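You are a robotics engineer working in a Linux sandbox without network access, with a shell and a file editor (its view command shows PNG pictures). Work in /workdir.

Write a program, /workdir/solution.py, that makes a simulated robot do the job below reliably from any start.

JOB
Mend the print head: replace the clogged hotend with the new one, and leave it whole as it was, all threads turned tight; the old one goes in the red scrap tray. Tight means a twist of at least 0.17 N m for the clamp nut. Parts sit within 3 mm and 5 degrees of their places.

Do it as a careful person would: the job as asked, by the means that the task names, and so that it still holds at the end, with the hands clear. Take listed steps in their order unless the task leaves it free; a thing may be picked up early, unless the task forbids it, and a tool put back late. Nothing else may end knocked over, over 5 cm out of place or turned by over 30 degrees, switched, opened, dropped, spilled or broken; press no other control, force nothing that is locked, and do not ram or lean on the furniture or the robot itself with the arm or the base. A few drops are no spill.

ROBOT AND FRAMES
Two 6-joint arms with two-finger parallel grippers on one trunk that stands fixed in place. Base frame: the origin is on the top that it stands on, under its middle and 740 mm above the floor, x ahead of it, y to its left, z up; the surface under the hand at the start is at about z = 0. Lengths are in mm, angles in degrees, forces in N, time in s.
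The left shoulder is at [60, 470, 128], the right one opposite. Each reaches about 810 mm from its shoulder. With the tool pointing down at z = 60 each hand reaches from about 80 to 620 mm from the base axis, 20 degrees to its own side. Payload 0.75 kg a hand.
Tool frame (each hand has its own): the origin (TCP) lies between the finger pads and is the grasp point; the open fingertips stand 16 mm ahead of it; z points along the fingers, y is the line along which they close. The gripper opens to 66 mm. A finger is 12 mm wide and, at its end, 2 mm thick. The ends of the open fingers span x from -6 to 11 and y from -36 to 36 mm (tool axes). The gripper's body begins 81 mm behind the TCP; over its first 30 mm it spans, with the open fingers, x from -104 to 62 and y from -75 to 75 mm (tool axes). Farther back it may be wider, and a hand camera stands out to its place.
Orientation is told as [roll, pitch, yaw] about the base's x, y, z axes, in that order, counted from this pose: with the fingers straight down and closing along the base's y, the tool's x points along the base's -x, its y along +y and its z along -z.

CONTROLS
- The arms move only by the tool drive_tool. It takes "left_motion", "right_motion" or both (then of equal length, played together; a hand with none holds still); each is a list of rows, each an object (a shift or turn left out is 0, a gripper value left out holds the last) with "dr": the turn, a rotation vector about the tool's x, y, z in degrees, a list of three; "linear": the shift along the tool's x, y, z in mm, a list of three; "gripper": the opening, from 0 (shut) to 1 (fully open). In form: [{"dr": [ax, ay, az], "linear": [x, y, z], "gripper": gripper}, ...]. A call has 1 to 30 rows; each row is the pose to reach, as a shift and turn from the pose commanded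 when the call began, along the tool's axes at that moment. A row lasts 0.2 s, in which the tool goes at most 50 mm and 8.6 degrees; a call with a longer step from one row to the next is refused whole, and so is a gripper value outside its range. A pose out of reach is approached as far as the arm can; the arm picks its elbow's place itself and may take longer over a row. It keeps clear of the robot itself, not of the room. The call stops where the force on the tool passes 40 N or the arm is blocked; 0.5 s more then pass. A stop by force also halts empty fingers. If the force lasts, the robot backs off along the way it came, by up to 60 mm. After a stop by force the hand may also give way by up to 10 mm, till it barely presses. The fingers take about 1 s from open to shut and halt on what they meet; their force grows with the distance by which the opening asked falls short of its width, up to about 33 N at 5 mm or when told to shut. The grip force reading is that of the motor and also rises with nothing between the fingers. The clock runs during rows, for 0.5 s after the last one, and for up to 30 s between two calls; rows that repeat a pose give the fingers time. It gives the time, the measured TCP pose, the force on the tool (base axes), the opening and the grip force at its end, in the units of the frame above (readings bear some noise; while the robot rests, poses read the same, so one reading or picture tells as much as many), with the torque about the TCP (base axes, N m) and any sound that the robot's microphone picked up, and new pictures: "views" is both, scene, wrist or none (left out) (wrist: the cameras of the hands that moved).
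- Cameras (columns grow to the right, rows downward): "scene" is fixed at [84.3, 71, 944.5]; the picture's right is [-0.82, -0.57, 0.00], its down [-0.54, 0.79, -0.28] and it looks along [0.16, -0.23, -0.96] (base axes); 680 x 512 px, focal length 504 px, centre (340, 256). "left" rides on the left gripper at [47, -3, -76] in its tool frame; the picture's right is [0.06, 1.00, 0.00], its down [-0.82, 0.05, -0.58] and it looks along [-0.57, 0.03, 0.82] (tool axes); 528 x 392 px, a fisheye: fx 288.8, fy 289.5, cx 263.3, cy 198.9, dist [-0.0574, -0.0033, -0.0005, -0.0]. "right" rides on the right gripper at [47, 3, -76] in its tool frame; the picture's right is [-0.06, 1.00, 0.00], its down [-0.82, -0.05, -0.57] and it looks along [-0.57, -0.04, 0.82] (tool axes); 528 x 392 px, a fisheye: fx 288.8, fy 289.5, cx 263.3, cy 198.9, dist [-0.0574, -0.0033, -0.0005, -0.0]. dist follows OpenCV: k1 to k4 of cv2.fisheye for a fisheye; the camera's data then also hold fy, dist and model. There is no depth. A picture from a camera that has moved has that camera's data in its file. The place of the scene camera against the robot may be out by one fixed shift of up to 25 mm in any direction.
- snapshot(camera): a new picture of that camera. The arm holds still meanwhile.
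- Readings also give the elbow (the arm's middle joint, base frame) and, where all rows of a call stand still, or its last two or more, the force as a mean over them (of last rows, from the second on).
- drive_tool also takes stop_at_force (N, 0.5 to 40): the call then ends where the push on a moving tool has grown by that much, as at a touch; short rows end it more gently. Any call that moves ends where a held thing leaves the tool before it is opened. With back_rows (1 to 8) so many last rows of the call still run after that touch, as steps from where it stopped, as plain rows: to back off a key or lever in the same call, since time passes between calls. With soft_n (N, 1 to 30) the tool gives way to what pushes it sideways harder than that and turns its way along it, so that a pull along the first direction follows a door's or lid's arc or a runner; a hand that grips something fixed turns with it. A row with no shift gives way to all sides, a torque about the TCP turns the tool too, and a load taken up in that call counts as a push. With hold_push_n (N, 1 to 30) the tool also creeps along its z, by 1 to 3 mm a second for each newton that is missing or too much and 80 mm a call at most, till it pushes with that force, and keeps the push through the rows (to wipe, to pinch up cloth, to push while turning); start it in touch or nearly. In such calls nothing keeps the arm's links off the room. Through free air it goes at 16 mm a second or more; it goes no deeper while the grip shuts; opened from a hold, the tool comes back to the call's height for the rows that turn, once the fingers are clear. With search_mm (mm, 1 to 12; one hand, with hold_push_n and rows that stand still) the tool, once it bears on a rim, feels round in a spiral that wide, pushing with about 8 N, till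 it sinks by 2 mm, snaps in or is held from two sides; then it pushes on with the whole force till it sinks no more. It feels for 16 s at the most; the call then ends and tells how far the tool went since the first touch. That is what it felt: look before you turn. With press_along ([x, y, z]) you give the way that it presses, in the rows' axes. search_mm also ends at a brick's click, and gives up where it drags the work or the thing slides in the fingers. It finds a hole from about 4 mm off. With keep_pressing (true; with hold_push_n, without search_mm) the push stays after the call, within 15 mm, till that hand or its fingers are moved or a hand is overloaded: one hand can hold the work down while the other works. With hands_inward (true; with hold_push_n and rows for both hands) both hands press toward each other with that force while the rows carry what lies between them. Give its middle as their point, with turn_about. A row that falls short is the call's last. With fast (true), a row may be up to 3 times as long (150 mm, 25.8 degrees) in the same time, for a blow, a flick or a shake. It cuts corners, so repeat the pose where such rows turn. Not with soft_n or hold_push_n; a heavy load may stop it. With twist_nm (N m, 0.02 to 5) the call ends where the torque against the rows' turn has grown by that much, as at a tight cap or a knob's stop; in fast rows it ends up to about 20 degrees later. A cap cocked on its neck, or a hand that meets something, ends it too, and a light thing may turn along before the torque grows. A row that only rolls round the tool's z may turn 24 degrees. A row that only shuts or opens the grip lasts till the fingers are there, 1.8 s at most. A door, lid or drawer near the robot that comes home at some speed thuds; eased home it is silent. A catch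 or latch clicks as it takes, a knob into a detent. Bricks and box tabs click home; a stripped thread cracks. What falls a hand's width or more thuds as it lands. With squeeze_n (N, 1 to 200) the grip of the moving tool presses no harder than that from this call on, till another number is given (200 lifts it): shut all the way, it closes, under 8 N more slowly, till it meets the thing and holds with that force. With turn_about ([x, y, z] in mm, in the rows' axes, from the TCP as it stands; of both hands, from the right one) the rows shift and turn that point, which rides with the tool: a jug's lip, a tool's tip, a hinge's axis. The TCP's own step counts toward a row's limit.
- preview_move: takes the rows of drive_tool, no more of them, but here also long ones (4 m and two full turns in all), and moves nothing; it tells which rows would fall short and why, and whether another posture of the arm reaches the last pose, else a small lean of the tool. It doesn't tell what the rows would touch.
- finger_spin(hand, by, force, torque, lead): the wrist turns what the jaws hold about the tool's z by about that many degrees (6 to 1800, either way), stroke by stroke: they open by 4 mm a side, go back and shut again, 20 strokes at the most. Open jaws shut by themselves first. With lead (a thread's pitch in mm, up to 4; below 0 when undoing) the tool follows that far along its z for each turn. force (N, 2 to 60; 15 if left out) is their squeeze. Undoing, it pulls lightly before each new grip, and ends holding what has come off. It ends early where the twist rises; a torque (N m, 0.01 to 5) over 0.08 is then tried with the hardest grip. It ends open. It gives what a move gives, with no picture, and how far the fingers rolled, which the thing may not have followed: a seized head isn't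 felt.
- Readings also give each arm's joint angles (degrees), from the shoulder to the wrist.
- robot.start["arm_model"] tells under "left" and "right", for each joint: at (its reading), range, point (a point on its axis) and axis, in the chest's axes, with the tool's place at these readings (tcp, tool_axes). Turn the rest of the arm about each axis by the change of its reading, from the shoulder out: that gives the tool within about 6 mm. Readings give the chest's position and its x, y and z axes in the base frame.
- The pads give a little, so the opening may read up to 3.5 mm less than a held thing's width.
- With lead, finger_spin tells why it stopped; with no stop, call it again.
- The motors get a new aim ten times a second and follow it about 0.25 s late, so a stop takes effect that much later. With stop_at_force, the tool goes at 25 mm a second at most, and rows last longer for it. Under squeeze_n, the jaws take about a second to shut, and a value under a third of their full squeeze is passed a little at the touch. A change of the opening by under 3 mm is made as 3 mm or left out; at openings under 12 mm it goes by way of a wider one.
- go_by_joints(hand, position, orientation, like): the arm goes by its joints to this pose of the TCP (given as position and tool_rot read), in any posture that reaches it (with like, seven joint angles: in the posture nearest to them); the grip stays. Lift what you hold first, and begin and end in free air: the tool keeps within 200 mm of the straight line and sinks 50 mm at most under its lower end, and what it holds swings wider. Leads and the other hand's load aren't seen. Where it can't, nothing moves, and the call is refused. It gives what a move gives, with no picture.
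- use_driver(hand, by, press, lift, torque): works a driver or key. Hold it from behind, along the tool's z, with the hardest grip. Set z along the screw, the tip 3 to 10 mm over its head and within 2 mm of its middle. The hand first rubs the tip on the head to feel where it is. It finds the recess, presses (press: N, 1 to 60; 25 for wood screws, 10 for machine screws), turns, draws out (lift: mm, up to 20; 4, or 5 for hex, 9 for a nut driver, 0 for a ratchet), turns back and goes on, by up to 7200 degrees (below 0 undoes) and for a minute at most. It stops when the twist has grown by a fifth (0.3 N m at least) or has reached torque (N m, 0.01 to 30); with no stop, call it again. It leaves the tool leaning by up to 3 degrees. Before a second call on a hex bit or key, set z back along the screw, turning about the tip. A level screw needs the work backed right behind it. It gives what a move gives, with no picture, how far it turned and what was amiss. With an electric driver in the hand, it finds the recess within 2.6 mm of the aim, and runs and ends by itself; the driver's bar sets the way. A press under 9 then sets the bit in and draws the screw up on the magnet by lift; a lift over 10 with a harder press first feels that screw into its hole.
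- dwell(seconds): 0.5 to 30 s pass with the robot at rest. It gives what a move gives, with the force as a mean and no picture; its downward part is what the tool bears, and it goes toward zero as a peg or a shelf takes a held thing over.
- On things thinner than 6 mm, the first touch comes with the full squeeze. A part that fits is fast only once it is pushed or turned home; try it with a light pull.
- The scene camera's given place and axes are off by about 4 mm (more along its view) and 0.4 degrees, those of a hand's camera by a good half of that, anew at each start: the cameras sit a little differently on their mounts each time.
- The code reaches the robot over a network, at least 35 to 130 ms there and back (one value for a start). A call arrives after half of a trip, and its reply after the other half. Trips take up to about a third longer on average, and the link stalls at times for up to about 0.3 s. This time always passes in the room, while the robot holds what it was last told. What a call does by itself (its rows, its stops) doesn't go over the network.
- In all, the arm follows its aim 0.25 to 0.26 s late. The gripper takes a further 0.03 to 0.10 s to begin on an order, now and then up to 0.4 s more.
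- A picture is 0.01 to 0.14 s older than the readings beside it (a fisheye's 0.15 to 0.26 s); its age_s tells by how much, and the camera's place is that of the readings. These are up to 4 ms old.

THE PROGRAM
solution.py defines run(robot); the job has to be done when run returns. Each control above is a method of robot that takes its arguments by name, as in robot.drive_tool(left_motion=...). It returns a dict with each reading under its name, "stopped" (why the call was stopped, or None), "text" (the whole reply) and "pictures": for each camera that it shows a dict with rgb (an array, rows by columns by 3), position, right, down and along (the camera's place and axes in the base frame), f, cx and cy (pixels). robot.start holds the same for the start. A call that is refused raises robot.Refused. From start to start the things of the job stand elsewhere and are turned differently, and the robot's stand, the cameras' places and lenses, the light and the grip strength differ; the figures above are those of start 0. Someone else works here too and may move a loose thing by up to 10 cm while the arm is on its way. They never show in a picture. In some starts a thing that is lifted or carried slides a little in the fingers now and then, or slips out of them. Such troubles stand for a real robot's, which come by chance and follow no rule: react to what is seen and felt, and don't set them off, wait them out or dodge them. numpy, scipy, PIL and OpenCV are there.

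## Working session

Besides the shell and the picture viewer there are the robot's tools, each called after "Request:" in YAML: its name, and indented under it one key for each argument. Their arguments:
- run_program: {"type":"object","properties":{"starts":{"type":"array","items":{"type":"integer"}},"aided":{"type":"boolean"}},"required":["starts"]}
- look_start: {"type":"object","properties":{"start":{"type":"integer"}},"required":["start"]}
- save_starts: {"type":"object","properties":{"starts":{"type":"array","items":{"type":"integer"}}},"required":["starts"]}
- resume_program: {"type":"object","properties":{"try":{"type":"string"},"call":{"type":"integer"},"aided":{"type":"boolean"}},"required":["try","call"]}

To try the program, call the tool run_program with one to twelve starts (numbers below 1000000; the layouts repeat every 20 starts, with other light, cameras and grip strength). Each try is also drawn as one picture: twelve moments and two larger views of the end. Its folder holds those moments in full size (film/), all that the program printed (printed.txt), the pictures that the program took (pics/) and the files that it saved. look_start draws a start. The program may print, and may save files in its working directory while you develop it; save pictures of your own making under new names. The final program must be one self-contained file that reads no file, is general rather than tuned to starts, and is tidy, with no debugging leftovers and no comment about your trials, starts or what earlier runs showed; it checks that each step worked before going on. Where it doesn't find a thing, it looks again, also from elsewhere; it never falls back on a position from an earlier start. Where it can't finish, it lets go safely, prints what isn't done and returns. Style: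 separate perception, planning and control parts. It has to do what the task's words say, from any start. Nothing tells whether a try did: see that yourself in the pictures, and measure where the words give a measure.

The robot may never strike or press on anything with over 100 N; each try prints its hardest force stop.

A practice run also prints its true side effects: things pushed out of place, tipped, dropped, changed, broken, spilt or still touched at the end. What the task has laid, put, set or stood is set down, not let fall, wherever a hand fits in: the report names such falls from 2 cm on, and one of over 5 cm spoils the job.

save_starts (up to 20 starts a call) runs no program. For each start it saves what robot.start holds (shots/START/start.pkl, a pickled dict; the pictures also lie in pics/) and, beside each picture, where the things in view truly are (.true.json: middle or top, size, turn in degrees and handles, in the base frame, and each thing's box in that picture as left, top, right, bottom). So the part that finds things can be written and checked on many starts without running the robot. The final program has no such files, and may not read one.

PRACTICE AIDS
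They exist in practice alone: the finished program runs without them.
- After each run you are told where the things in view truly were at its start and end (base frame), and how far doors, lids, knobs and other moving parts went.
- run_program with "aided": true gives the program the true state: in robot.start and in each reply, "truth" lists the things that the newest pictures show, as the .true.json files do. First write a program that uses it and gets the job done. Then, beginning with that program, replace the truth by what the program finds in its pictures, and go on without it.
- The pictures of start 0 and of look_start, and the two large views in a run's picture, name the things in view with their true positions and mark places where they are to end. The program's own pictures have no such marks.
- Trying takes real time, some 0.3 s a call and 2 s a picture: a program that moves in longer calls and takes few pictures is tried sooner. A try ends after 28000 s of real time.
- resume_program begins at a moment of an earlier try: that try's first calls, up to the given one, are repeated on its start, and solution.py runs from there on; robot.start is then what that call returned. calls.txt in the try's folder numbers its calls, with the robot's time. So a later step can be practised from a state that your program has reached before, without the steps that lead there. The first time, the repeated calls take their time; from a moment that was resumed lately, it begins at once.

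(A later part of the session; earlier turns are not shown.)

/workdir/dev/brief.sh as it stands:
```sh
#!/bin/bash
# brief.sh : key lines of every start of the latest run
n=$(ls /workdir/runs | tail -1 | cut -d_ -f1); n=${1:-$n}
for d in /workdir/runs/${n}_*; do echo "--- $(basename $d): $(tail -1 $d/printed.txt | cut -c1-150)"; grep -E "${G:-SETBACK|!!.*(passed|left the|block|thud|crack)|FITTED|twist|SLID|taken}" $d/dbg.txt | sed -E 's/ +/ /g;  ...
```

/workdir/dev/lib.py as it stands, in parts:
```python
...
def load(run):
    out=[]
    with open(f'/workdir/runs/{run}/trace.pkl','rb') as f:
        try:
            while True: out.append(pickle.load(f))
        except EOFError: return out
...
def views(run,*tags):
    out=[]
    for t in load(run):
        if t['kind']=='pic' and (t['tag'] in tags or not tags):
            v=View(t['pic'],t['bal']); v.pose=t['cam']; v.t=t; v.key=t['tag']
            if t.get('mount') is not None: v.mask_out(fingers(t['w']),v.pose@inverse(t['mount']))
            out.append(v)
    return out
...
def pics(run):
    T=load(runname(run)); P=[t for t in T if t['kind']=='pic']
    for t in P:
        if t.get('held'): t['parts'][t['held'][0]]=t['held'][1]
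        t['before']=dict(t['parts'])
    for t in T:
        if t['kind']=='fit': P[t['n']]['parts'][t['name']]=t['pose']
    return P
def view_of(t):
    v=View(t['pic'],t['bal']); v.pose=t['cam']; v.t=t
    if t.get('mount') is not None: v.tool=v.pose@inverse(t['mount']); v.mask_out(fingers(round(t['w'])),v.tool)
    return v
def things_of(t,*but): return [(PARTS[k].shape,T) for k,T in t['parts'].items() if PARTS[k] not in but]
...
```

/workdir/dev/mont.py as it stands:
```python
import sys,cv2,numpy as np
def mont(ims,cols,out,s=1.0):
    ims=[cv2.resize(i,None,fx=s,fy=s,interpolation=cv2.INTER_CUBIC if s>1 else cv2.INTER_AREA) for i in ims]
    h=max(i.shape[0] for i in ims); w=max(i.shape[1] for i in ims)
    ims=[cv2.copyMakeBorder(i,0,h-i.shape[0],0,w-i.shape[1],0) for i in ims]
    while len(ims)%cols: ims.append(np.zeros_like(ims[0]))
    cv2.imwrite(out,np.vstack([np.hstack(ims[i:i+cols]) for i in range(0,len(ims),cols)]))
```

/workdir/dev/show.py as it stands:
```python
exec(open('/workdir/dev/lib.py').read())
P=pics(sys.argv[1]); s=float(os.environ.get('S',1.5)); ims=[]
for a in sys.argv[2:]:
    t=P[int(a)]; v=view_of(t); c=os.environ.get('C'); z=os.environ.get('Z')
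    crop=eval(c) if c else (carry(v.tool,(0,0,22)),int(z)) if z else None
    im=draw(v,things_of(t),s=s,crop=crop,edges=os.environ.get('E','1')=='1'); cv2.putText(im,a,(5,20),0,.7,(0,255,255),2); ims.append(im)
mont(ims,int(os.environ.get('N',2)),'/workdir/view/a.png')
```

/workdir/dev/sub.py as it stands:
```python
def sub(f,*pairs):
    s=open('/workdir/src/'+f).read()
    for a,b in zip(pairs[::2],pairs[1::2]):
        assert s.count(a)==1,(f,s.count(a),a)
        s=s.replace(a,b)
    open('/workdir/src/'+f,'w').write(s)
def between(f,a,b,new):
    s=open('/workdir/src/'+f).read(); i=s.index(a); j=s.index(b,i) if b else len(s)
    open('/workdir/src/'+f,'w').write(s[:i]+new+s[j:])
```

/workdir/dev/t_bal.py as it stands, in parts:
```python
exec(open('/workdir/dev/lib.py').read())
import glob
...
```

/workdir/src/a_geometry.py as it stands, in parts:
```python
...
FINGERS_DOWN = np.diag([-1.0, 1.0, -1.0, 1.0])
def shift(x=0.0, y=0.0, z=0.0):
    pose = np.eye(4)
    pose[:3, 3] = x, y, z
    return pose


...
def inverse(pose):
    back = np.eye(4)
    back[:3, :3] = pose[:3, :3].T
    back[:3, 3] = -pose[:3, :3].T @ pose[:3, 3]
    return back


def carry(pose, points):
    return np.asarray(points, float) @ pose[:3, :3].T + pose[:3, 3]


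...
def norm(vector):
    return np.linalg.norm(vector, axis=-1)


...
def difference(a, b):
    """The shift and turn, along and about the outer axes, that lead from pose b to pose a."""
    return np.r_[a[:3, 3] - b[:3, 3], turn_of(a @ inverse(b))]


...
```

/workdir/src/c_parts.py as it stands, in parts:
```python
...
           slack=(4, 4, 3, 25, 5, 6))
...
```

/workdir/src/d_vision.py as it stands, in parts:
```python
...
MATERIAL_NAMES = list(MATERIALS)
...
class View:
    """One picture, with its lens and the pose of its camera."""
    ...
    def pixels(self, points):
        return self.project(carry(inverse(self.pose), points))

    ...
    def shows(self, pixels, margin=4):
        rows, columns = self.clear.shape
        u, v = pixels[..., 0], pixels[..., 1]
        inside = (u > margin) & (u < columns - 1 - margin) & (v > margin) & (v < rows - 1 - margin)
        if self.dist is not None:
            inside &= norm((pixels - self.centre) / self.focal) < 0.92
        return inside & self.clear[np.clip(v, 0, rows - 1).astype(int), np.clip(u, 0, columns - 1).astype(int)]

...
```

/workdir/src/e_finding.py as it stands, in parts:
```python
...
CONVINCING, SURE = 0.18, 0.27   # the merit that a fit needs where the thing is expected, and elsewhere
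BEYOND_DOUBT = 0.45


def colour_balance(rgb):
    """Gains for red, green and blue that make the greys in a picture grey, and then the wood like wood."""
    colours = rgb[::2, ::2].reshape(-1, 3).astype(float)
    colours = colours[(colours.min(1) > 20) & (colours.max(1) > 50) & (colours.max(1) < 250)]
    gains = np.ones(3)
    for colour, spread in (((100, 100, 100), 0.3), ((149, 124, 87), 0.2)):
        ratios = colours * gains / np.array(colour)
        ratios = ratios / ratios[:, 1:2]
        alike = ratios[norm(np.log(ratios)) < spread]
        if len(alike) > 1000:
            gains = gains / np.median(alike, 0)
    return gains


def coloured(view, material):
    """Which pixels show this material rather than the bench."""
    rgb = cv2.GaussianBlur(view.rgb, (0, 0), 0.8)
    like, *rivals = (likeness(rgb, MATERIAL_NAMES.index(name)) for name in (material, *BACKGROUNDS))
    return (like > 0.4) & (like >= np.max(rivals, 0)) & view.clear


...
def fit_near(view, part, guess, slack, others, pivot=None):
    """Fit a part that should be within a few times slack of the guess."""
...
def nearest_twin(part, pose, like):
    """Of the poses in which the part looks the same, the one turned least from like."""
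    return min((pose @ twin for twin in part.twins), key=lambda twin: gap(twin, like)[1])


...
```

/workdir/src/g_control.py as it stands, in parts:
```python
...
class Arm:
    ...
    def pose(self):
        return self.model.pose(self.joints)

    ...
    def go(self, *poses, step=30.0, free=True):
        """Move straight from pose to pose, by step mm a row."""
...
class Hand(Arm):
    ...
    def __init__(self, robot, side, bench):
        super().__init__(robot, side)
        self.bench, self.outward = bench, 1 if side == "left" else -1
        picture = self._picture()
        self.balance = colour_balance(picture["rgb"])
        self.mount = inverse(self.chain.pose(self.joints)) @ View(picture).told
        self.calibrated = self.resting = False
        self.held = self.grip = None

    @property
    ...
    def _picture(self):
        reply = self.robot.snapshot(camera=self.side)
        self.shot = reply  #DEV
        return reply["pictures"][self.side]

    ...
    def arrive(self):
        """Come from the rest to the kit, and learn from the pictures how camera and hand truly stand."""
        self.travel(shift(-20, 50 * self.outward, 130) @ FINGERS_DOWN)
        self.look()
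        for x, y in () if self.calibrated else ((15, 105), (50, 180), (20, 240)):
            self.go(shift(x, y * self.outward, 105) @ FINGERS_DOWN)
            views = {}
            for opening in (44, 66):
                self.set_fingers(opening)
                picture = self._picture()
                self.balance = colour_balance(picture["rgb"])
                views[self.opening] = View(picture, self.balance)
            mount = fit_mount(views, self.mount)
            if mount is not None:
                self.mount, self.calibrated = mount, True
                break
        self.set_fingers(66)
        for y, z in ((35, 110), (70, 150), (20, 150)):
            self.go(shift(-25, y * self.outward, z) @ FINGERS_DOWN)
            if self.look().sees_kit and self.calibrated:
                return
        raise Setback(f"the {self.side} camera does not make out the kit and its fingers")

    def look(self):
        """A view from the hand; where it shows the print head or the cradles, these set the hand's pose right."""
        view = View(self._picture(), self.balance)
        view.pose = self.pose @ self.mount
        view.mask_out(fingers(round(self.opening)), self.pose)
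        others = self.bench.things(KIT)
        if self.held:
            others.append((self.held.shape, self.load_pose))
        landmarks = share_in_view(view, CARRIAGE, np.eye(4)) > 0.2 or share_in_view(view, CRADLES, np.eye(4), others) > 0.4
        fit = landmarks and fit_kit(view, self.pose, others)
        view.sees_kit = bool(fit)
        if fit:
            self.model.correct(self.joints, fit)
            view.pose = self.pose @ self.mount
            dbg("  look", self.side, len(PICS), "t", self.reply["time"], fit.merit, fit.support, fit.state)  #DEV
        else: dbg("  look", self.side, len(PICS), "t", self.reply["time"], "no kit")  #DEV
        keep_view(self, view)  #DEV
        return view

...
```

```bash
cd /workdir && cat > /tmp/e.py <<'EOF'
exec(open('/workdir/dev/sub.py').read())
between('e_finding', 'def colour_balance', 'def coloured', '''def colour_balance(rgb):
    """Gains for red, green and blue under which a picture shows the most of both plain grey and wood."""
    colours = rgb[::4, ::4].reshape(-1, 3).astype(float)
    colours = colours[(colours.min(1) > 20) & (colours.max(1) > 50) & (colours.max(1) < 250)]
    tints = np.log(colours[:, ::2] / colours[:, 1:2])

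    def promise(cast):
        grey, wood = (np.sum(norm(tints - cast - tint) < 0.07) + 50 for tint in (0, WOOD_TINT))
        return grey * wood * np.exp(-(norm(cast) / 0.15) ** 2)

    cast = max(np.array(list(product(np.linspace(-0.24, 0.24, 17), repeat=2))), key=promise)
    wood = tints[norm(tints - cast - WOOD_TINT) < 0.2]
    red, blue = np.exp(WOOD_TINT - np.median(wood, 0) if len(wood) > 250 else -cast)
    return np.array([red, 1.0, blue])


''')
sub('e_finding', 'BEYOND_DOUBT = 0.45\n', 'BEYOND_DOUBT = 0.45\nWOOD_TINT = np.log([149 / 124, 87 / 124])\n')
EOF
cat dev/sub.py; cp src/e_finding.py /tmp/e_old.py; python3 /tmp/e.py; diff /tmp/e_old.py src/e_finding.py
```

```text
def sub(f,*pairs):
    s=open('/workdir/src/'+f).read()
    for a,b in zip(pairs[::2],pairs[1::2]):
        assert s.count(a)==1,(f,s.count(a),a)
        s=s.replace(a,b)
    open('/workdir/src/'+f,'w').write(s)
def between(f,a,b,new):
    s=open('/workdir/src/'+f).read(); i=s.index(a); j=s.index(b,i) if b else len(s)
    open('/workdir/src/'+f,'w').write(s[:i]+new+s[j:])Traceback (most recent call last):
  File "/tmp/e.py", line 2, in <module>
    between('e_finding', 'def colour_balance', 'def coloured', '''def colour_balance(rgb):
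    ~~~~~~~^^^^^^^^^^^^^^^^^^^^^^^^^^^^^^^^^^^^^^^^^^^^^^^^^^^^^^^^^^^^^^^^^^^^^^^^^^^^^^^
        """Gains for red, green and blue under which a picture shows the most of both plain grey and wood."""
        ^^^^^^^^^^^^^^^^^^^^^^^^^^^^^^^^^^^^^^^^^^^^^^^^^^^^^^^^^^^^^^^^^^^^^^^^^^^^^^^^^^^^^^^^^^^^^^^^^^^^^
    ...<13 lines>...
    
    
    ''')
    ^^^^
  File "<string>", line 8, in between
FileNotFoundError: [Errno 2] No such file or directory: '/workdir/src/e_finding'
```

```bash
cd /workdir && sed -i "s/'e_finding'/'e_finding.py'/" /tmp/e.py && python3 /tmp/e.py && cat > dev/t_bal2.py <<'EOF'
exec(open('/workdir/dev/lib.py').read())
import glob
rng=np.random.default_rng(0)
W=MATERIAL_NAMES.index('wood'); worst=[]; t0=time.time(); n=0
for d in sorted(glob.glob('/workdir/runs/03[01]_*')):
    name=os.path.basename(d); P=pics(name)
    for side in ('scene','left','right'):
        for t in [t for t in P if t['side']==side][:2]:
            v=view_of(t); th=things_of(t)
            px=np.stack(np.meshgrid(np.arange(5,v.rgb.shape[1],8),np.arange(5,v.rgb.shape[0],8)),-1).reshape(-1,2).astype(float); px=px[v.shows(px)]
            m=v.cast(px,th)[1]; c=v.colours(px[m==W])/t['bal']+1e-3
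            r=c/np.array([149,124,87]); r=r/r[:,1:2]; g=1/np.median(r,0)
            for cast in [None,(-.15,.15),(.15,-.15),(.15,.15),(-.15,-.15),(-.1,.2)]:
                rgb=t['pic']['rgb']; want=g
                if cast: want=np.exp([-cast[0],0,-cast[1]]); rgb=np.clip(rgb*g/want,0,255).astype(np.uint8)
                e=np.log(colour_balance(rgb)/want)[::2]; n+=1
                worst.append((norm(e),name,side,cast,e))
worst.sort(key=lambda w:-w[0])
for w in worst[:12]: print(w)
print(n,(time.time()-t0)/n)
EOF
python3 dev/t_bal2.py
```

```text
(np.float64(0.33445776976781527), '030_start95', 'scene', (0.15, -0.15), array([ 0.16, -0.29]))
(np.float64(0.07095003181943246), '030_start32', 'scene', (0.15, -0.15), array([ 0.04, -0.06]))
(np.float64(0.05696621667477757), '030_start32', 'scene', (0.15, -0.15), array([ 0.04, -0.04]))
(np.float64(0.023901189880537337), '031_start144', 'right', (-0.15, -0.15), array([0.02, 0.02]))
(np.float64(0.022646934464130936), '031_start144', 'right', (0.15, -0.15), array([0.02, 0.02]))
(np.float64(0.021992324938154856), '031_start144', 'right', (-0.15, 0.15), array([0.02, 0.01]))
(np.float64(0.021177005660379437), '030_start29', 'right', (-0.15, -0.15), array([0.02, 0.01]))
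(np.float64(0.02080491247435657), '031_start144', 'right', (-0.1, 0.2), array([0.02, 0.01]))
(np.float64(0.02023853469573979), '031_start144', 'right', (0.15, 0.15), array([0.02, 0.01]))
(np.float64(0.0199068507040528), '030_start29', 'right', (-0.15, 0.15), array([0.02, 0.01]))
(np.float64(0.019309685078905747), '031_start231', 'scene', (0.15, 0.15), array([-0.01,  0.02]))
(np.float64(0.018960963049776586), '031_start144', 'right', (-0.15, -0.15), array([0.01, 0.01]))
684 0.15918130344814724
```

```bash
cd /workdir && cat > /tmp/e.py <<'EOF'
exec(open('/workdir/dev/sub.py').read())
sub('g_control.py', '''        picture = self._picture()
        self.balance = colour_balance(picture["rgb"])
        self.mount = inverse(self.chain.pose(self.joints)) @ View(picture).told
        self.calibrated = self.resting = False
        self.held = self.grip = None
''', '''        self.mount = inverse(self.chain.pose(self.joints)) @ View(self._picture()).told
        self.calibrated = self.resting = False
        self.balance = self.held = self.grip = None
''', '''                picture = self._picture()
                self.balance = colour_balance(picture["rgb"])
                views[self.opening] = View(picture, self.balance)
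''', '''                views[self.opening] = View(self._picture(), self.balance)
''', '''        for y, z in ((35, 110), (70, 150), (20, 150)):
            self.go(shift(-25, y * self.outward, z) @ FINGERS_DOWN)
            if self.look().sees_kit and self.calibrated:
                return
''', '''        for y, z in ((35, 110), (70, 150), (50, 105)):
            self.go(shift(-25, y * self.outward, z) @ FINGERS_DOWN)
            if self.look().sees_kit and self.calibrated:
                return
        self.calibrated = False
''', '''        view = View(self._picture(), self.balance)
        view.pose = self.pose @ self.mount
        view.mask_out''', '''        picture = self._picture()
        if not self.calibrated:
            self.balance = colour_balance(picture["rgb"])
        view = View(picture, self.balance)
        view.pose = self.pose @ self.mount
        view.mask_out''')
EOF
python3 /tmp/e.py; dev/brief.sh 031 | cut -c1-190; cat src/c_parts.py
```

```text
--- 031_start123: The print head is mended.
FITTED new hotend [-0.03 0.43 -0.29 -0.02 -0.46 0.36]
FITTED hotend clamp [0.5 -0.51 -0.65 0.09 0.22 0.78]
 twist 36.12 31.92 [0. 0.07 0.18 0.26 0.27 0.28] [3.2 2.4 4.1]
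FITTED fan shroud [0.13 -0.06 -0.3 0.09 -0.49 -0.04]
--- 031_start144: Not done: take off the fan shroud, take off the clamp nut, take off the hotend clamp, scrap the clogged hotend, fit the new hotend, fit the hotend cla
SETBACK a pose is out of the left arm's reach
SETBACK a pose is out of the left arm's reach
SETBACK a pose is out of the left arm's reach
SETBACK a pose is out of the left arm's reach
SETBACK a pose is out of the left arm's reach
SETBACK a pose is out of the left arm's reach
SETBACK a pose is out of the left arm's reach
SETBACK a pose is out of the left arm's reach
SETBACK a pose is out of the left arm's reach
SETBACK a pose is out of the left arm's reach
SETBACK a pose is out of the left arm's reach
SETBACK a pose is out of the left arm's reach
SETBACK a pose is out of the left arm's reach
SETBACK a pose is out of the left arm's reach
SETBACK a pose is out of the left arm's reach
--- 031_start165: The print head is mended.
SETBACK the left fingers did not come down on the motor
FITTED new hotend [-0.43 -0.84 0.23 -1.36 -0.21 0.37]
FITTED hotend clamp [-0.49 0.19 -0.46 0.05 0.37 -0.31]
 twist 57.01 52.83 [0. 0.06 0.16 0.18 0.19 0.21 0.24 0.19 0.19 0.24 0.25 0.26 0.27 0.25 0.3] [1.1 1.5 3.7]
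FITTED fan shroud [-0.03 -0.44 -0.16 0.01 -0.4 0.01]
--- 031_start186: The print head is mended.
FITTED new hotend [0.4 -0.1 -0.72 -1.25 -1.06 0.45]
FITTED hotend clamp [0.76 0.53 -0.73 0.08 -0.1 0.15]
SETBACK the clamp nut has slid too far in the fingers
 twist 45.93 42.32 [0. -0.01 0.1 0.13 0.12 0.16 0.22 0.2 0.23 0.24 0.27 0.31] [1.1 1.3 4.4]
FITTED fan shroud [0.25 -0.61 -0.33 -0.05 -1.02 -0.22]
--- 031_start207: The print head is mended.
!! 91.60 None stopped in row 1 (right hand): the held thing left the tool; the commanded pose is now the measured one
SETBACK the right arm was stopped: stopped in row 1 (right hand): the held thing left the tool; the commanded pose is now the measured one
!! 102.20 None stopped in row 2 (right hand): the held thing left the tool; the commanded pose is now the measured one
FITTED new hotend [0.06 -0.91 -0.4 6.11 -0.77 0.65]
FITTED hotend clamp [0.46 0.74 -0.87 -0.76 0.23 -0.73]
 twist 48.49 45.14 [0. 0.01 0.13 0.09 0.14 0.16 0.09 0.24 0.18 0.24 0.24 0.28 0.3] [-0.1 2.8 5.9]
FITTED fan shroud [0.04 -0.61 -0.23 -0.01 -0.45 -0.15]
--- 031_start231: The print head is mended.
FITTED new hotend [0.31 0.97 -0.21 -0.12 -0.33 -0.29]
FITTED hotend clamp [0.89 -0.09 -0.84 -0.58 -0.73 -0.31]
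 twist 56.77 53.00 [0. 0.08 0.17 0.09 0.02 0.1 0.08 0.13 0.22 0.19 0.24 0.26 0.28] [1. 2.2 5.7]
FITTED fan shroud [0.07 -0.4 -0.27 0.03 -0.44 -0.33]
--- 031_start253: The print head is mended.
FITTED new hotend [-0.34 0.05 -0.69 7.7 -0.96 0.25]
FITTED hotend clamp [0.72 0.05 -0.79 -0.21 -0.69 -0.14]
 twist 41.86 38.57 [0. 0.08 0.2 0.17 0.24 0.24 0.25 0.26 0.31] [1.7 -1.1 0.6]
FITTED fan shroud [-0.46 -0.38 0.04 -0.03 -0.48 -0.3]
--- 031_start276: The print head is mended.
SETBACK the left fingers did not come down on the motor
FITTED new hotend [-0.96 0.01 0.01 -7.82 -0.79 0.2]
 SLID 0.20 0.54 [0.34 0.07 -0.19 -3.52 1.32 -9.72]
FITTED hotend clamp [0.15 0.15 0.17 -0.7 -1.17 0.39]
 twist 45.21 41.03 [0. 0.06 0.15 0.21 0.25 0.3] [2.3 0.9 3.9]
FITTED fan shroud [0.34 0.48 -0.34 -0.09 -0.59 -0.21]
--- 031_start298: The print head is mended.
FITTED new hotend [-0.14 0.04 -0.4 0.48 -0.64 0.29]
FITTED hotend clamp [1.52 0.34 -1.06 0.09 -2.08 0.9]
 twist 53.05 49.75 [0. 0.06 0.14 0.15 0.11 0.17 0.19 0.22 0.22 0.24 0.25 0.27 0.27] [1.2 1. 6.3]
FITTED fan shroud [-0.2 0.14 -0.13 -0.02 -0.4 0.03]
--- 031_start43: The print head is mended.
FITTED new hotend [-0.53 0.24 -0.1 0.53 -0.64 0.48]
FITTED hotend clamp [0.68 0.68 -0.8 -1.17 -0.6 -0.29]
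 twist 51.37 47.54 [0. 0.09 0.15 0.21 0.17 0.16 0.15 0.07 0.16 0.23 0.22 0.28 0.27] [0.2 0.7 3.9]
FITTED fan shroud [-0.3 -0.28 -0.21 0.06 -0.58 0.02]
--- 031_start61: The print head is mended.
FITTED new hotend [0.52 0.29 -0.81 -0.04 -0.81 0.11]
FITTED hotend clamp [0.23 0.25 -0.9 -0.28 0.35 0.14]
 twist 50.49 47.13 [0. 0.06 0.09 0.14 0.16 0.14 0.16 0.18 0.19 0.23 0.24 0.26 0.25 0.32] [0.4 -0.5 10.1]
FITTED fan shroud [-0.18 -0.5 -0.25 0. -0.32 -0.13]
--- 031_start82: The print head is mended.
FITTED new hotend [-0.35 -0.33 1.1 -0.84 1.02 0.42]
FITTED hotend clamp [-0.06 0.17 -0.13 -0.78 -1.05 -0.41]
 twist 54.25 50.52 [0. 0.07 0.2 0.18 0.23 0.18 0.17 0.12 0.1 0.13 0.19 0.24 0.21 0.25 0.29] [0.7 1.5 3.9]
FITTED fan shroud [-0.17 -0.35 -0.26 0.04 -0.48 -0.01]

# The work frame rides on the kit: its origin lies on the table under the middle of the clamp,
# and its x runs along the hotend, toward the motor.
BOARD_TOP = 9.3
BOARD_X, BOARD_Y = (-79.8, 140.0), (-300.0, 300.0)
TRAY_FLOOR = 3.5
THREAD_END = 51.0
THREAD_PITCH = 1.0
MOTOR_TOP = (19.0, 3.0, 39.3)


def cradle(y):
    return [box("grey", (-44.6, -34.6), (y - 5.8, y + 5.8), (BOARD_TOP, 15.5)),
            box("grey", (-26.6, -8.8), (y - 8.7, y + 8.7), (BOARD_TOP, 13.5)),
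            box("grey", (-26.6, -8.8), (y + 8.7, y + 13.8), (BOARD_TOP, 16.5)),
            box("grey", (-26.6, -8.8), (y - 13.8, y - 8.7), (BOARD_TOP, 16.5))]


def tray():
    rings = np.array([[(x, y, z) for x, y in oblong((inset - 55, 55 - inset), (inset - 65, 65 - inset), cut=4)]
                      for z, inset in ((0, 2), (0, 3.5), (22, 0), (22, 1.5))])
    walls = [Solid("red", *[[*rings[k, [i - 1, i]], *rings[k + 1, [i, i - 1]]] for k in (0, 2)]) for i in range(8)]
    return Shape([slab("red", rings[1, :, :2], (0, TRAY_FLOOR), outlined=False), *walls], spacing=3.0)


def hotend(block, nozzle):
    return Shape([box(block, (-8.1, 8.1), (-8.1, 8.1), (-25.65, -14.6)).moved(turn(y=90)),
                  rod(nozzle, (0.7, 3.2), (-32, -29), outlined=False), rod(nozzle, 3.6, (-29, -25.65)),
                  rod("steel", 11, (-10.33, 15.5)), rod("steel", 5, (15.5, 18), outlined=False),
                  rod("steel", 8.12, (18, 22.17)), rod("steel", 6.1, (22.17, 28.43)), rod("steel", 8.12, (28.43, 32.1))],
                 spacing=1.0, details=[rod("shadow", 11.02, (x, x + 1.23)) for x in -8.84 + 2.708 * np.arange(9)])


@lru_cache(maxsize=64)
def fingers(opening):
    """Both fingers, in the tool's frame."""
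    solids = []
    for side in (-1, 1):
        def section(x, y, z):
            return [(x[i], side * (opening / 2 + y[j]), z) for i, j in ((0, 0), (1, 0), (1, 1), (0, 1))]
        tip, knuckle = section((-1.16, 8.55), (-0.08, 2.28), 16), section((-30, 32), (6, 29), -50)
        solids += [Solid("finger", tip, section((-21.35, 19.94), (5.61, 26.7), -40)),
                   Solid("finger", section((-21, 23), (5, 29), -37), knuckle, outlined=False),
                   Solid("finger", knuckle, section((-30, 27), (6, 29), -75), outlined=False)]
    return Shape(solids, spacing=1.0)


GRIPPER_BODY = Shape([
    box("finger", (-24, 24), (-75, 75), (-105, -73)),
    box("finger", (20, 62), (-10, 10), (-100, -73)),
    box("finger", (-106, -30), (-27, 27), (-145, -95)),
    box("finger", (-32, 32), (-32, 32), (-250, -100)),
], spacing=15)
CARRIAGE = Shape([
    box("teal", (-52, 63), (-34, 34), (9, 15.4)),
    box("steel", (20, 62), (-21, 21), (15.3, 23.1), cut=3.9),
    box("black", (20.1, 61.9), (-20.9, 20.9), (23.1, 31.8), cut=3.9, outlined=False),
    box("steel", (20, 62), (-21, 21), (31.8, 39.2), cut=3.9),
    box("teal", (11, 20), (-12, 12), (15.3, 39.3)),
    *[post("teal", (0, y), 7, (15.3, 31)) for y in (-18, 18)],
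    *[box("teal", (-2.6, 2.5), y, (15.3, top)) for y, top in (((-12, -6.2), 31), ((-6.2, 6.2), 25), ((6.2, 12), 31))],
    *[box("teal", (-34.1, -28.3), y, (15.3, top)) for y, top in (((-14, -11.3), 31), ((-11.3, 11.3), 20), ((11.3, 14), 31))],
    post("steel", (0, -18), 2.94, (31, 50.8)),
    post("steel", (0, 18), 2.88, (31, 41.1)),
    *[post("steel", (-31, y), 2.26, (15.3, 22.8)) for y in (-22.45, 22.45)],
])
CRADLES = Shape([*cradle(125), *cradle(200)])
FIXTURES = Shape([
    box("grey", (-59, 70.5), (-40.4, 40.4), (BOARD_TOP, 15.1)),
    box("black", (-52.7, 64.7), (-34.7, 34.7), (9, 15.12), outlined=False),
    *CRADLES.solids, *CARRIAGE.solids,
])
PLANK = box("wood", BOARD_X, BOARD_Y, (0, BOARD_TOP))
GROUND = Shape([PLANK, box("grey", (-900, 900), (-900, 900), (-50, 0))], spacing=100)
BEHIND_BOARD = Shape([Solid("label", *[[(x, -600, z), (x, 600, z), (600, 600, z), (600, -600, z)]
                                       for x, z in ((160, 0), (270, 270))])], spacing=100)
POLE = np.array([(-12.0, 0.0, 85.0), (-240.0, 0.0, 800.0)])
ROBOT_STAND = Shape([
    post("grey", (0, 0), 52, (0, 60)), post("grey", (0, 0), 38, (60, 95)),
    Solid("grey", *[end + np.c_[circle(24), np.zeros(32)] for end in POLE], smooth=True),
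    *[post("grey", (60, y), radius, (0, top)) for y in (-470, 470) for radius, top in ((120, 25), (90, 250))],
], spacing=100)


@dataclass(eq=False)
class Part:
    """A loose thing."""

    name: str
    shape: Shape
    colours: list                      # the material that it is spotted by, and those of its own that look like it
    patch: float                       # how many square mm of these show, roughly
    twins: list                        # the turns that leave it looking the same
    stances: list                      # the turns in which it can lie on a flat top
    seat: np.ndarray = None            # its pose in the print head
    entry: float = 0.0                 # how far over its seat it can first meet the head
    grips: list = None                 # the tool's poses on it that suit the print head, the best first
    loose_grips: list = None           # those that serve to move it or to turn it over
    slack: tuple = (4, 4, 3, 5, 5, 6)  # how far it may be from where it is expected, along and about its axes
    sight: float = np.inf              # from how far it can be told from other things
    clarity: float = 1.0               # how well it stands out in a picture


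def turns(axis, step, span=360):
    return [turn(**{axis: angle}) for angle in range(0, span, step)]


def grips(pinch, depths, leans, rolls=(0,), yaws=(0,)):
    """Tool poses whose fingertips reach past the point pinch of a part by one of the depths.

    The tool leans toward its camera, which then sees under what it holds.
    """
    return [shift(*pinch) @ turn(z=yaw) @ turn(x=roll) @ turn(y=-lean) @ FINGERS_DOWN @ shift(-3, 0, depth - 16)
            for depth, lean, roll, yaw in product(depths, leans, rolls, yaws)]


ALL_ROUND = range(0, 360, 15)
HOTEND_ROLLS = sorted(range(-40, 41, 4), key=abs)

KIT = Part("repair kit", Shape([PLANK, box("label", (-76, -62), (-50, 50), (8, BOARD_TOP + 0.2)), *FIXTURES.solids]),
           ["teal"], 3000, [np.eye(4)], [np.eye(4)], slack=(8, 8, 3, 0.5, 0.5, 3))
TRAY = Part("scrap tray", tray(), ["red"], 14000, turns("z", 180), [np.eye(4)], slack=(8, 8, 1.5, 0.5, 0.5, 6))
SHROUD = Part("fan shroud", Shape([
    box("yellow", (-15.9, 15.9), (-27.9, 27.9), (30.2, 32.95)),
    *[box("yellow", (-15.9, 15.9), y, (0, 30.2)) for y in ((-27.9, -26.1), (26.1, 27.9))],
    *[post("yellow", (0, y), 6.15, (0.1, 30.2)) for y in (-22, 22)],
    box("black", (-14.95, 14.95), (-14.95, 14.95), (32.95, 42.95), cut=1.5),
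    post("white", (0, 0), 5.85, (35, 42.97)),
], spacing=1.0), ["yellow"], 1300, turns("z", 180), turns("y", 90, 270) + [turn(x=90)],
    seat=shift(-31, 0, 15.3), entry=8.5,
    grips=grips((1, 0, 26), [8], [13, 17]), loose_grips=grips((0, 0, 20), [6], ALL_ROUND, yaws=(0, 90)))
NUT = Part("clamp nut", Shape([
    *[slab("red", circle(12.07, 6), (4.3, 14), smooth=True).moved(turn(z=angle)) for angle in (15, 45)],
    post("brass", (0, 0), 4.88, (0, 14.02)),
    post("bore", (0, 0), 3.42, (-0.02, 14.04)),
], spacing=1.0), ["red"], 500, turns("z", 30), turns("y", 90, 270),
    seat=shift(0, -18, 45), entry=7.5,
    grips=[shift(z=19) @ FINGERS_DOWN], loose_grips=grips((0, 0, 9), [4], ALL_ROUND))
CLAMP = Part("hotend clamp", Shape([
    box("orange", (-2.6, 2.6), (-11.5, 11.5), (7, 14.15)),
    *[box("orange", (-2.6, 2.6), y, (0.5, 7)) for y in ((-12, -6.5), (6.5, 12))],
    *[post("orange", (0, y), 7.05, (0.6, 13.75)) for y in (-17.95, 17.95)],
    *[post("bore", (0, y), 3.22, (0.3, 13.8)) for y in (-17.95, 17.95)],
], spacing=1.0), ["orange"], 550, turns("z", 180), turns("y", 90, 270),
    seat=shift(0, 0, 31), entry=21.5,
    grips=grips((0, 0, 8), [4], [15]),
    loose_grips=grips((0, 0, 7), [3], ALL_ROUND) + grips((0, 18, 7), [3], [0, 20, -20], yaws=(90, 270)))
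NEW = Part("new hotend", hotend("blue", "brass"), ["blue"], 280, turns("x", 90), [turn(x=roll) for roll in (0, 25, -25)],
           seat=shift(-25.1, 0, 31), entry=6.5, grips=grips((5, 0, 0), [5, 2], [5, 15], HOTEND_ROLLS[:13]),
           loose_grips=grips((2, 0, 0), [5, 2], [0, 20, -20], HOTEND_ROLLS, (0, 180)),
           slack=(4, 4, 3, 25, 5, 6))
OLD = replace(NEW, name="clogged hotend", shape=hotend("burnt", "burnt"), colours=["burnt", "steel"], patch=800,
              sight=180, clarity=0.78)
LOOSE_THINGS = (TRAY, NEW, SHROUD, CLAMP, NUT, OLD)
```

View /workdir/runs/031_start298/film.png

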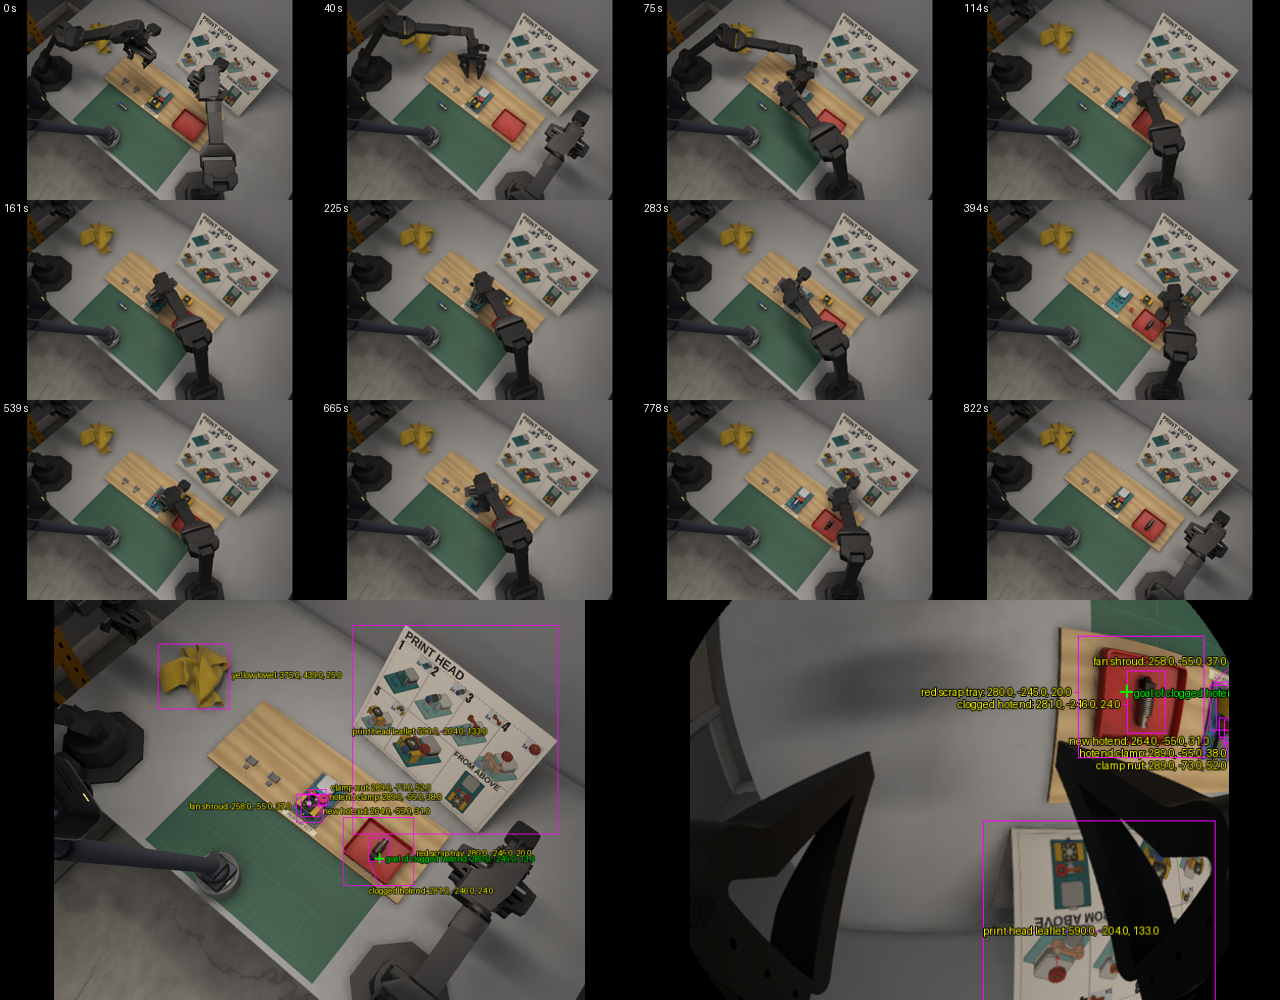

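```bash
cd /workdir && python3 - <<'EOF'
import json,glob
for n in list(range(20))+[118]:
    f=glob.glob(f'shots/{n}/pics/*scene*.true.json')[0]
    d=json.load(open(f)); d=d if isinstance(d,list) else d.get('things',d)
    if n==0: print([t for t in d if 'hotend' in t['name']][0])
    print(n,[(t['name'][:5],t.get('middle'),t.get('turn',t.get('turned'))) for t in d if t['name'] in('new hotend','clogged hotend')], [t.get('turn') for t in d if 'nut' in t['name']])
EOF
grep -n "FITTED new" -B12 runs/031_start298/dbg.txt | grep look; grep -n "FITTED new" -B12 runs/031_start253/dbg.txt | grep look;  grep -n "FITTED fan" -B12 runs/031_start253/dbg.txt | grep look
```

```text
{'name': 'new hotend', 'centre': [177.0, 72.0, 11.0], 'size': [22.0, 64.0, 22.0], 'yaw': -19.0, 'tilt': 112, 'foot_top_z': [-3.0, 25.0], 'box': [286, 352, 317, 379]}
0 [('new h', None, None), ('clogg', None, None)] [None]
1 [('new h', None, None), ('clogg', None, None)] [None]
2 [('new h', None, None), ('clogg', None, None)] [None]
3 [('new h', None, None), ('clogg', None, None)] [None]
4 [('new h', None, None), ('clogg', None, None)] [None]
5 [('new h', None, None), ('clogg', None, None)] [None]
6 [('new h', None, None), ('clogg', None, None)] [None]
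7 [('new h', None, None), ('clogg', None, None)] [None]
8 [('new h', None, None), ('clogg', None, None)] [None]
9 [('new h', None, None), ('clogg', None, None)] [None]
10 [('new h', None, None), ('clogg', None, None)] [None]
11 [('new h', None, None), ('clogg', None, None)] [None]
12 [('new h', None, None), ('clogg', None, None)] [None]
13 [('new h', None, None), ('clogg', None, None)] [None]
14 [('new h', None, None), ('clogg', None, None)] [None]
15 [('new h', None, None), ('clogg', None, None)] [None]
16 [('new h', None, None), ('clogg', None, None)] [None]
17 [('new h', None, None), ('clogg', None, None)] [None]
18 [('new h', None, None), ('clogg', None, None)] [None]
19 [('new h', None, None), ('clogg', None, None)] [None]
118 [('new h', None, None), ('clogg', None, None)] [None]
327-  look right 53 t 478.00 0.61 349.07 [ 0.18  0.08  0.08  0.03 -0.03  0.02]
332-  look right 54 t 483.90 0.60 478.56 [-0.19 -0.04 -0.04  0.02 -0.1   0.04]
280-  look right 41 t 426.00 0.54 282.47 [ 0.4  -0.25  0.3  -0.18  0.1  -0.02]
285-  look right 42 t 432.10 0.55 387.23 [ 0.08 -0.12  0.27  0.07 -0.04 -0.07]
491-  look right 73 t 748.30 0.61 405.95 [-0.29 -0.25 -0.06  0.    0.09  0.08]
```

```bash
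cd /workdir && python3 - <<'EOF'
import json,glob
for n in list(range(20))+[118]:
    f=glob.glob(f'shots/{n}/pics/*scene*.true.json')[0]
    d=json.load(open(f)); d=d if isinstance(d,list) else d.get('things',d)
    print(n,[(t['name'][:3],t['centre'],t.get('yaw'),t.get('tilt')) for t in d if t['name'] in('new hotend','clogged hotend')], [t.get('yaw') for t in d if 'nut' in t['name']])
EOF
E=0 S=4 N=2 C="((-30,0,31),80)" python3 dev/show.py 031_start298 54 ; cp view/a.png view/b.png;  E=0 S=4 N=2 C="((-30,0,31),80)" python3 dev/show.py 031_start253 42 73; python3 -c "
import cv2,numpy as np
a,b=cv2.imread('view/a.png'),cv2.imread('view/b.png'); cv2.imwrite('view/a.png',np.hstack([b[:,:641],a]))"
```

```text
0 [('new', [177.0, 72.0, 11.0], -19.0, 112), ('clo', [265.0, -55.0, 31.0], -90.0, 0)] [-90.0]
1 [('new', [126.0, -4.0, 11.0], 25.0, 22), ('clo', [265.0, -55.0, 31.0], -90.0, 0)] [-90.0]
2 [('new', [266.0, 31.0, 20.0], 84.0, 91), ('clo', [265.0, -55.0, 31.0], -90.0, 0)] [-90.0]
3 [('new', [147.0, -16.0, 14.0], 95.0, 12), ('clo', [215.0, -105.0, 31.0], -90.0, 0)] [-90.0]
4 [('new', [194.0, 54.0, 20.0], -68.0, 14), ('clo', [215.0, -105.0, 31.0], -90.0, 0)] [-90.0]
5 [('new', [195.0, 39.0, 20.0], -135.0, 80), ('clo', [215.0, -55.0, 31.0], -90.0, 0)] [-90.0]
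6 [('new', [130.0, 21.0, 20.0], -100.0, 6), ('clo', [165.0, -55.0, 31.0], -90.0, 0)] [-90.0]
7 [('new', [224.0, -18.0, 20.0], -56.0, 13), ('clo', [215.0, -105.0, 31.0], -90.0, 0)] [-90.0]
8 [('new', [255.0, 169.0, 21.0], 157.0, 7), ('clo', [265.0, -55.0, 31.0], -90.0, 0)] [-90.0]
9 [('new', [189.0, 210.0, 20.0], -33.0, 5), ('clo', [215.0, -5.0, 31.0], -90.0, 0)] [-90.0]
10 [('new', [258.0, 122.0, 20.0], 66.0, 5), ('clo', [265.0, -55.0, 31.0], -90.0, 0)] [-90.0]
11 [('new', [192.0, 22.0, 13.0], 45.0, 14), ('clo', [265.0, -55.0, 31.0], -90.0, 0)] [-90.0]
12 [('new', [198.0, 102.0, 11.0], -1.0, 109), ('clo', [265.0, -55.0, 31.0], -90.0, 0)] [-90.0]
13 [('new', [122.0, 123.0, 20.0], 84.0, 9), ('clo', [165.0, -55.0, 31.0], -90.0, 0)] [-90.0]
14 [('new', [217.0, 94.0, 24.0], -85.0, 6), ('clo', [215.0, -105.0, 31.0], -90.0, 0)] [-90.0]
15 [('new', [241.0, 90.0, 22.0], 40.0, 9), ('clo', [215.0, -105.0, 31.0], -90.0, 0)] [-90.0]
16 [('new', [137.0, 99.0, 20.0], 155.0, 9), ('clo', [165.0, -55.0, 31.0], -90.0, 0)] [-90.0]
17 [('new', [263.0, 171.0, 20.0], 92.0, 9), ('clo', [265.0, -55.0, 31.0], -90.0, 0)] [-90.0]
18 [('new', [156.0, 67.0, 11.0], 1.0, 159), ('clo', [265.0, -55.0, 31.0], -90.0, 0)] [-90.0]
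19 [('new', [85.0, 30.0, 11.0], 6.0, 12), ('clo', [215.0, -105.0, 31.0], -90.0, 0)] [-90.0]
118 [('new', [156.0, 67.0, 11.0], 1.0, 159), ('clo', [265.0, -55.0, 31.0], -90.0, 0)] [-90.0]
```

View /workdir/view/a.png

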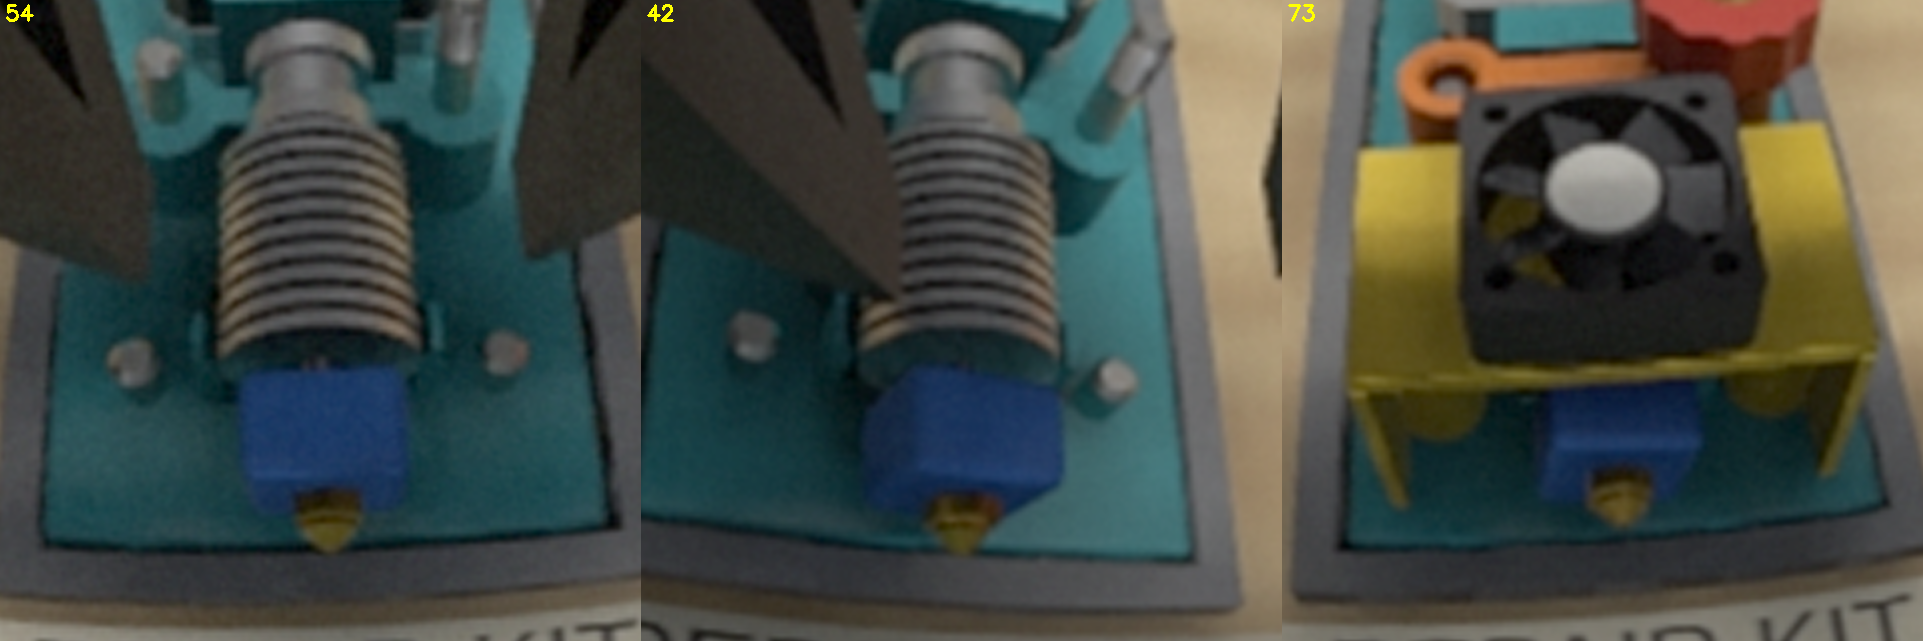

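```bash
cd /workdir && cat > dev/t_roll.py <<'EOF'
exec(open('/workdir/dev/lib.py').read())
import glob
for d in sorted(sum([glob.glob(f'/workdir/runs/{a}_*') for a in sys.argv[1:]],[])):
    name=os.path.basename(d)
    try: P=pics(name)
    except Exception as e: continue
    out=[]
    for i,t in enumerate(P):
        if t['side']!='right' or NEW.name not in t['parts']: continue
        T=t['parts'][NEW.name]
        if norm(T[:2,3]-NEW.seat[:2,3])>6 or T[2,3]>50: continue
        v=view_of(t)
        if not v.shows(v.pixels(carry(T,np.array([[-25,8,8],[-25,-8,8.]])))).all(): continue
        T=nearest_twin(NEW,T,NEW.seat)
        f=fit_near(v,NEW,T,(1,1,1,10,1.5,1.5),things_of(t,NEW))
        tr=[x.get('tilt') for x in (t.get('truth') or []) if x['name']==NEW.name]
        if f and f.merit>.3: out.append(f"{i}{'h' if t['held'] and t['held'][0]==NEW.name else ''}:{difference(f.pose,NEW.seat)[3]:.0f}"+(f"({tr[0]})" if tr else ''))
    if out: print(name,' '.join(out))
EOF
python3 dev/t_roll.py '02[0-9]' 031 2>&1 | cut -c1-330
```

```text
023_start4 3h:2(1) 4h:-0(2) 5h:-0(2) 6:-1(2) 13:-8(6) 14:-3(6) 15:-2(6)
024_start4 0:-7(10)
025_start4 1:-7(9) 2:-7(9) 3:-7(9) 4:-8(9) 5:-8(9) 6:-8(9) 7:-8(9) 8:-9(9) 9:-9(9) 12:-6(9) 13:-6(9) 14:-8(9)
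026_start0 45h:-1(91) 46h:-1(92) 47:2(92) 58:9(99) 59:10(99) 60:10(99) 61:11(99) 71:7(99) 75:9(99) 76:9(99) 77:9(99) 78:8(99)
026_start6 46h:1(2) 47h:0(4) 48:-9(9) 49:-9(9) 50:-9(9) 53h:-0(0) 54h:-1(1) 55h:-1(1) 56h:-2(1) 57h:-0(1) 58h:-1(0) 59h:-0(1) 60h:-0(1) 61h:0(0) 62h:-1(1) 63:-2(1) 70:-1(1) 71:-3(1) 75:-1(1) 76:-3(1)
027_start1 38h:1 39h:0 40h:-0 41:-1 47:-5 51:-6 52:-9 53:-6 54:-6 65:-6 69:-10
027_start13 47h:-1 48h:-1 49h:-2 50h:-1 51h:-1 52h:-1 53h:-1 54h:-1 55h:0 56h:-1 57h:-0 58h:-1 59h:0 60h:-1 61h:-1 62h:-1 63h:0 64h:-1 65h:-1 66h:-1 67h:-0 68h:-1 69:-2 75:-10 76:-4 77:-6 78:-5 89:-6 93:-10 94:-10 96:-10
027_start6 134h:1 135h:-3 136:-7 139:-6 143:-6 147:-6 151:-6 155:-6
029_start34 38h:-0 39h:-0 40h:-2 41:-1 48:7 49:7 50:7 61:7 65:10 67:9
029_start37 48h:-0 49h:7 50h:-1 51h:-1 52h:-0 53h:-0 54:8 60:9 61:9 62:10 63:11 64:11 74:10 78:10 80:10
029_start6 39h:-2 40h:6 41:7 47:10 51:10 52:10 53:10 54:10 55:11 65:9 69:11
029_start8 48h:1 49h:0 50h:-0 51:-1 55:-2 56:-3 59:-1 60:-2 64:-1 65:-2 69:-1 70:-3 74:-1 75:-2 79:-1 80:-2 84:-1 85:-2 97:-5 101:-6 102:-6 103:-6 104:-6 115:-9 119:-10 121:-11 122:-9
031_start123 40h:-1 41h:-1 42h:-2 43h:-1 44h:-1 45h:-1 46h:-1 47h:-2 48h:-0 49h:-1 50:-0 56:10 60:9 61:9 62:10 63:10 74:8 78:10 80:9 81:7
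031_start165 44h:-1 45h:-1 46:-1 52:-6 56:-10 57:-10 58:-8 60:-7 61:-9 62:-5 63:-5 64:-5 74:-8 78:-10 80:-9
031_start186 39h:-0 40h:-1 41:-1 60:-2 61:9 62:10 66:10 67:10 69:6 70:6 71:10 83:8 87:10
031_start207 51h:2 52h:-1 53h:-1 54:6 60:9 61:8 62:10 63:11 64:11 74:7 78:10 80:10 81:9
031_start231 40h:0 41h:-1 42h:-0 43h:-0 44h:-1 45h:0 46:-0 52:-11 56:-10 57:-10 58:-6 59:-5 70:-19 74:-23 77:-19
031_start253 40h:-1 41h:-0 42:8 46:9 48:9 49:9 50:10 51:11 52:11 62:8 66:10 72:9 73:8
031_start276 49h:5 50h:4 51h:4 52h:6 53h:1 54h:1 55h:2 56h:3 57h:1 58h:-1 59h:-1 60h:-1 61h:1 62h:-2 63h:0 64h:1 65h:-0 66h:-1 67h:-2 68h:-4 69h:1 70h:-5 71h:0 72h:-1 73h:1 74h:-2 75:-8 81:-9 82:-11 83:-6 84:-7 95:-5 99:-10
031_start298 44h:0 45h:-1 46h:-0 47h:-0 48h:-0 49h:-2 50h:-1 51h:-1 52h:0 53h:-1 54:0 60:-3 61:-2 62:-1 63:-1 74:1 80:24 82:23 83:18
031_start43 39h:0 40h:-1 41h:-1 42h:-2 43h:-0 44h:-1 45h:-1 46h:-0 47h:-1 48h:-1 49:0 55:-1 56:-1 57:2 58:2 69:7 73:9 75:8 76:7
031_start61 40h:-1 41h:-0 42:-0 52:-6 53:-4 54:-5 55:-5 66:-8 70:-10 71:-10 72:-11 73:-9
031_start82 39h:-1 40h:-0 41:-1 45:-3 48:-4 49:-3 55:-3 56:-5 57:-5 63:-7 64:-5 65:-5 66:-5 77:-8 81:-10 87:-9 88:-8
```

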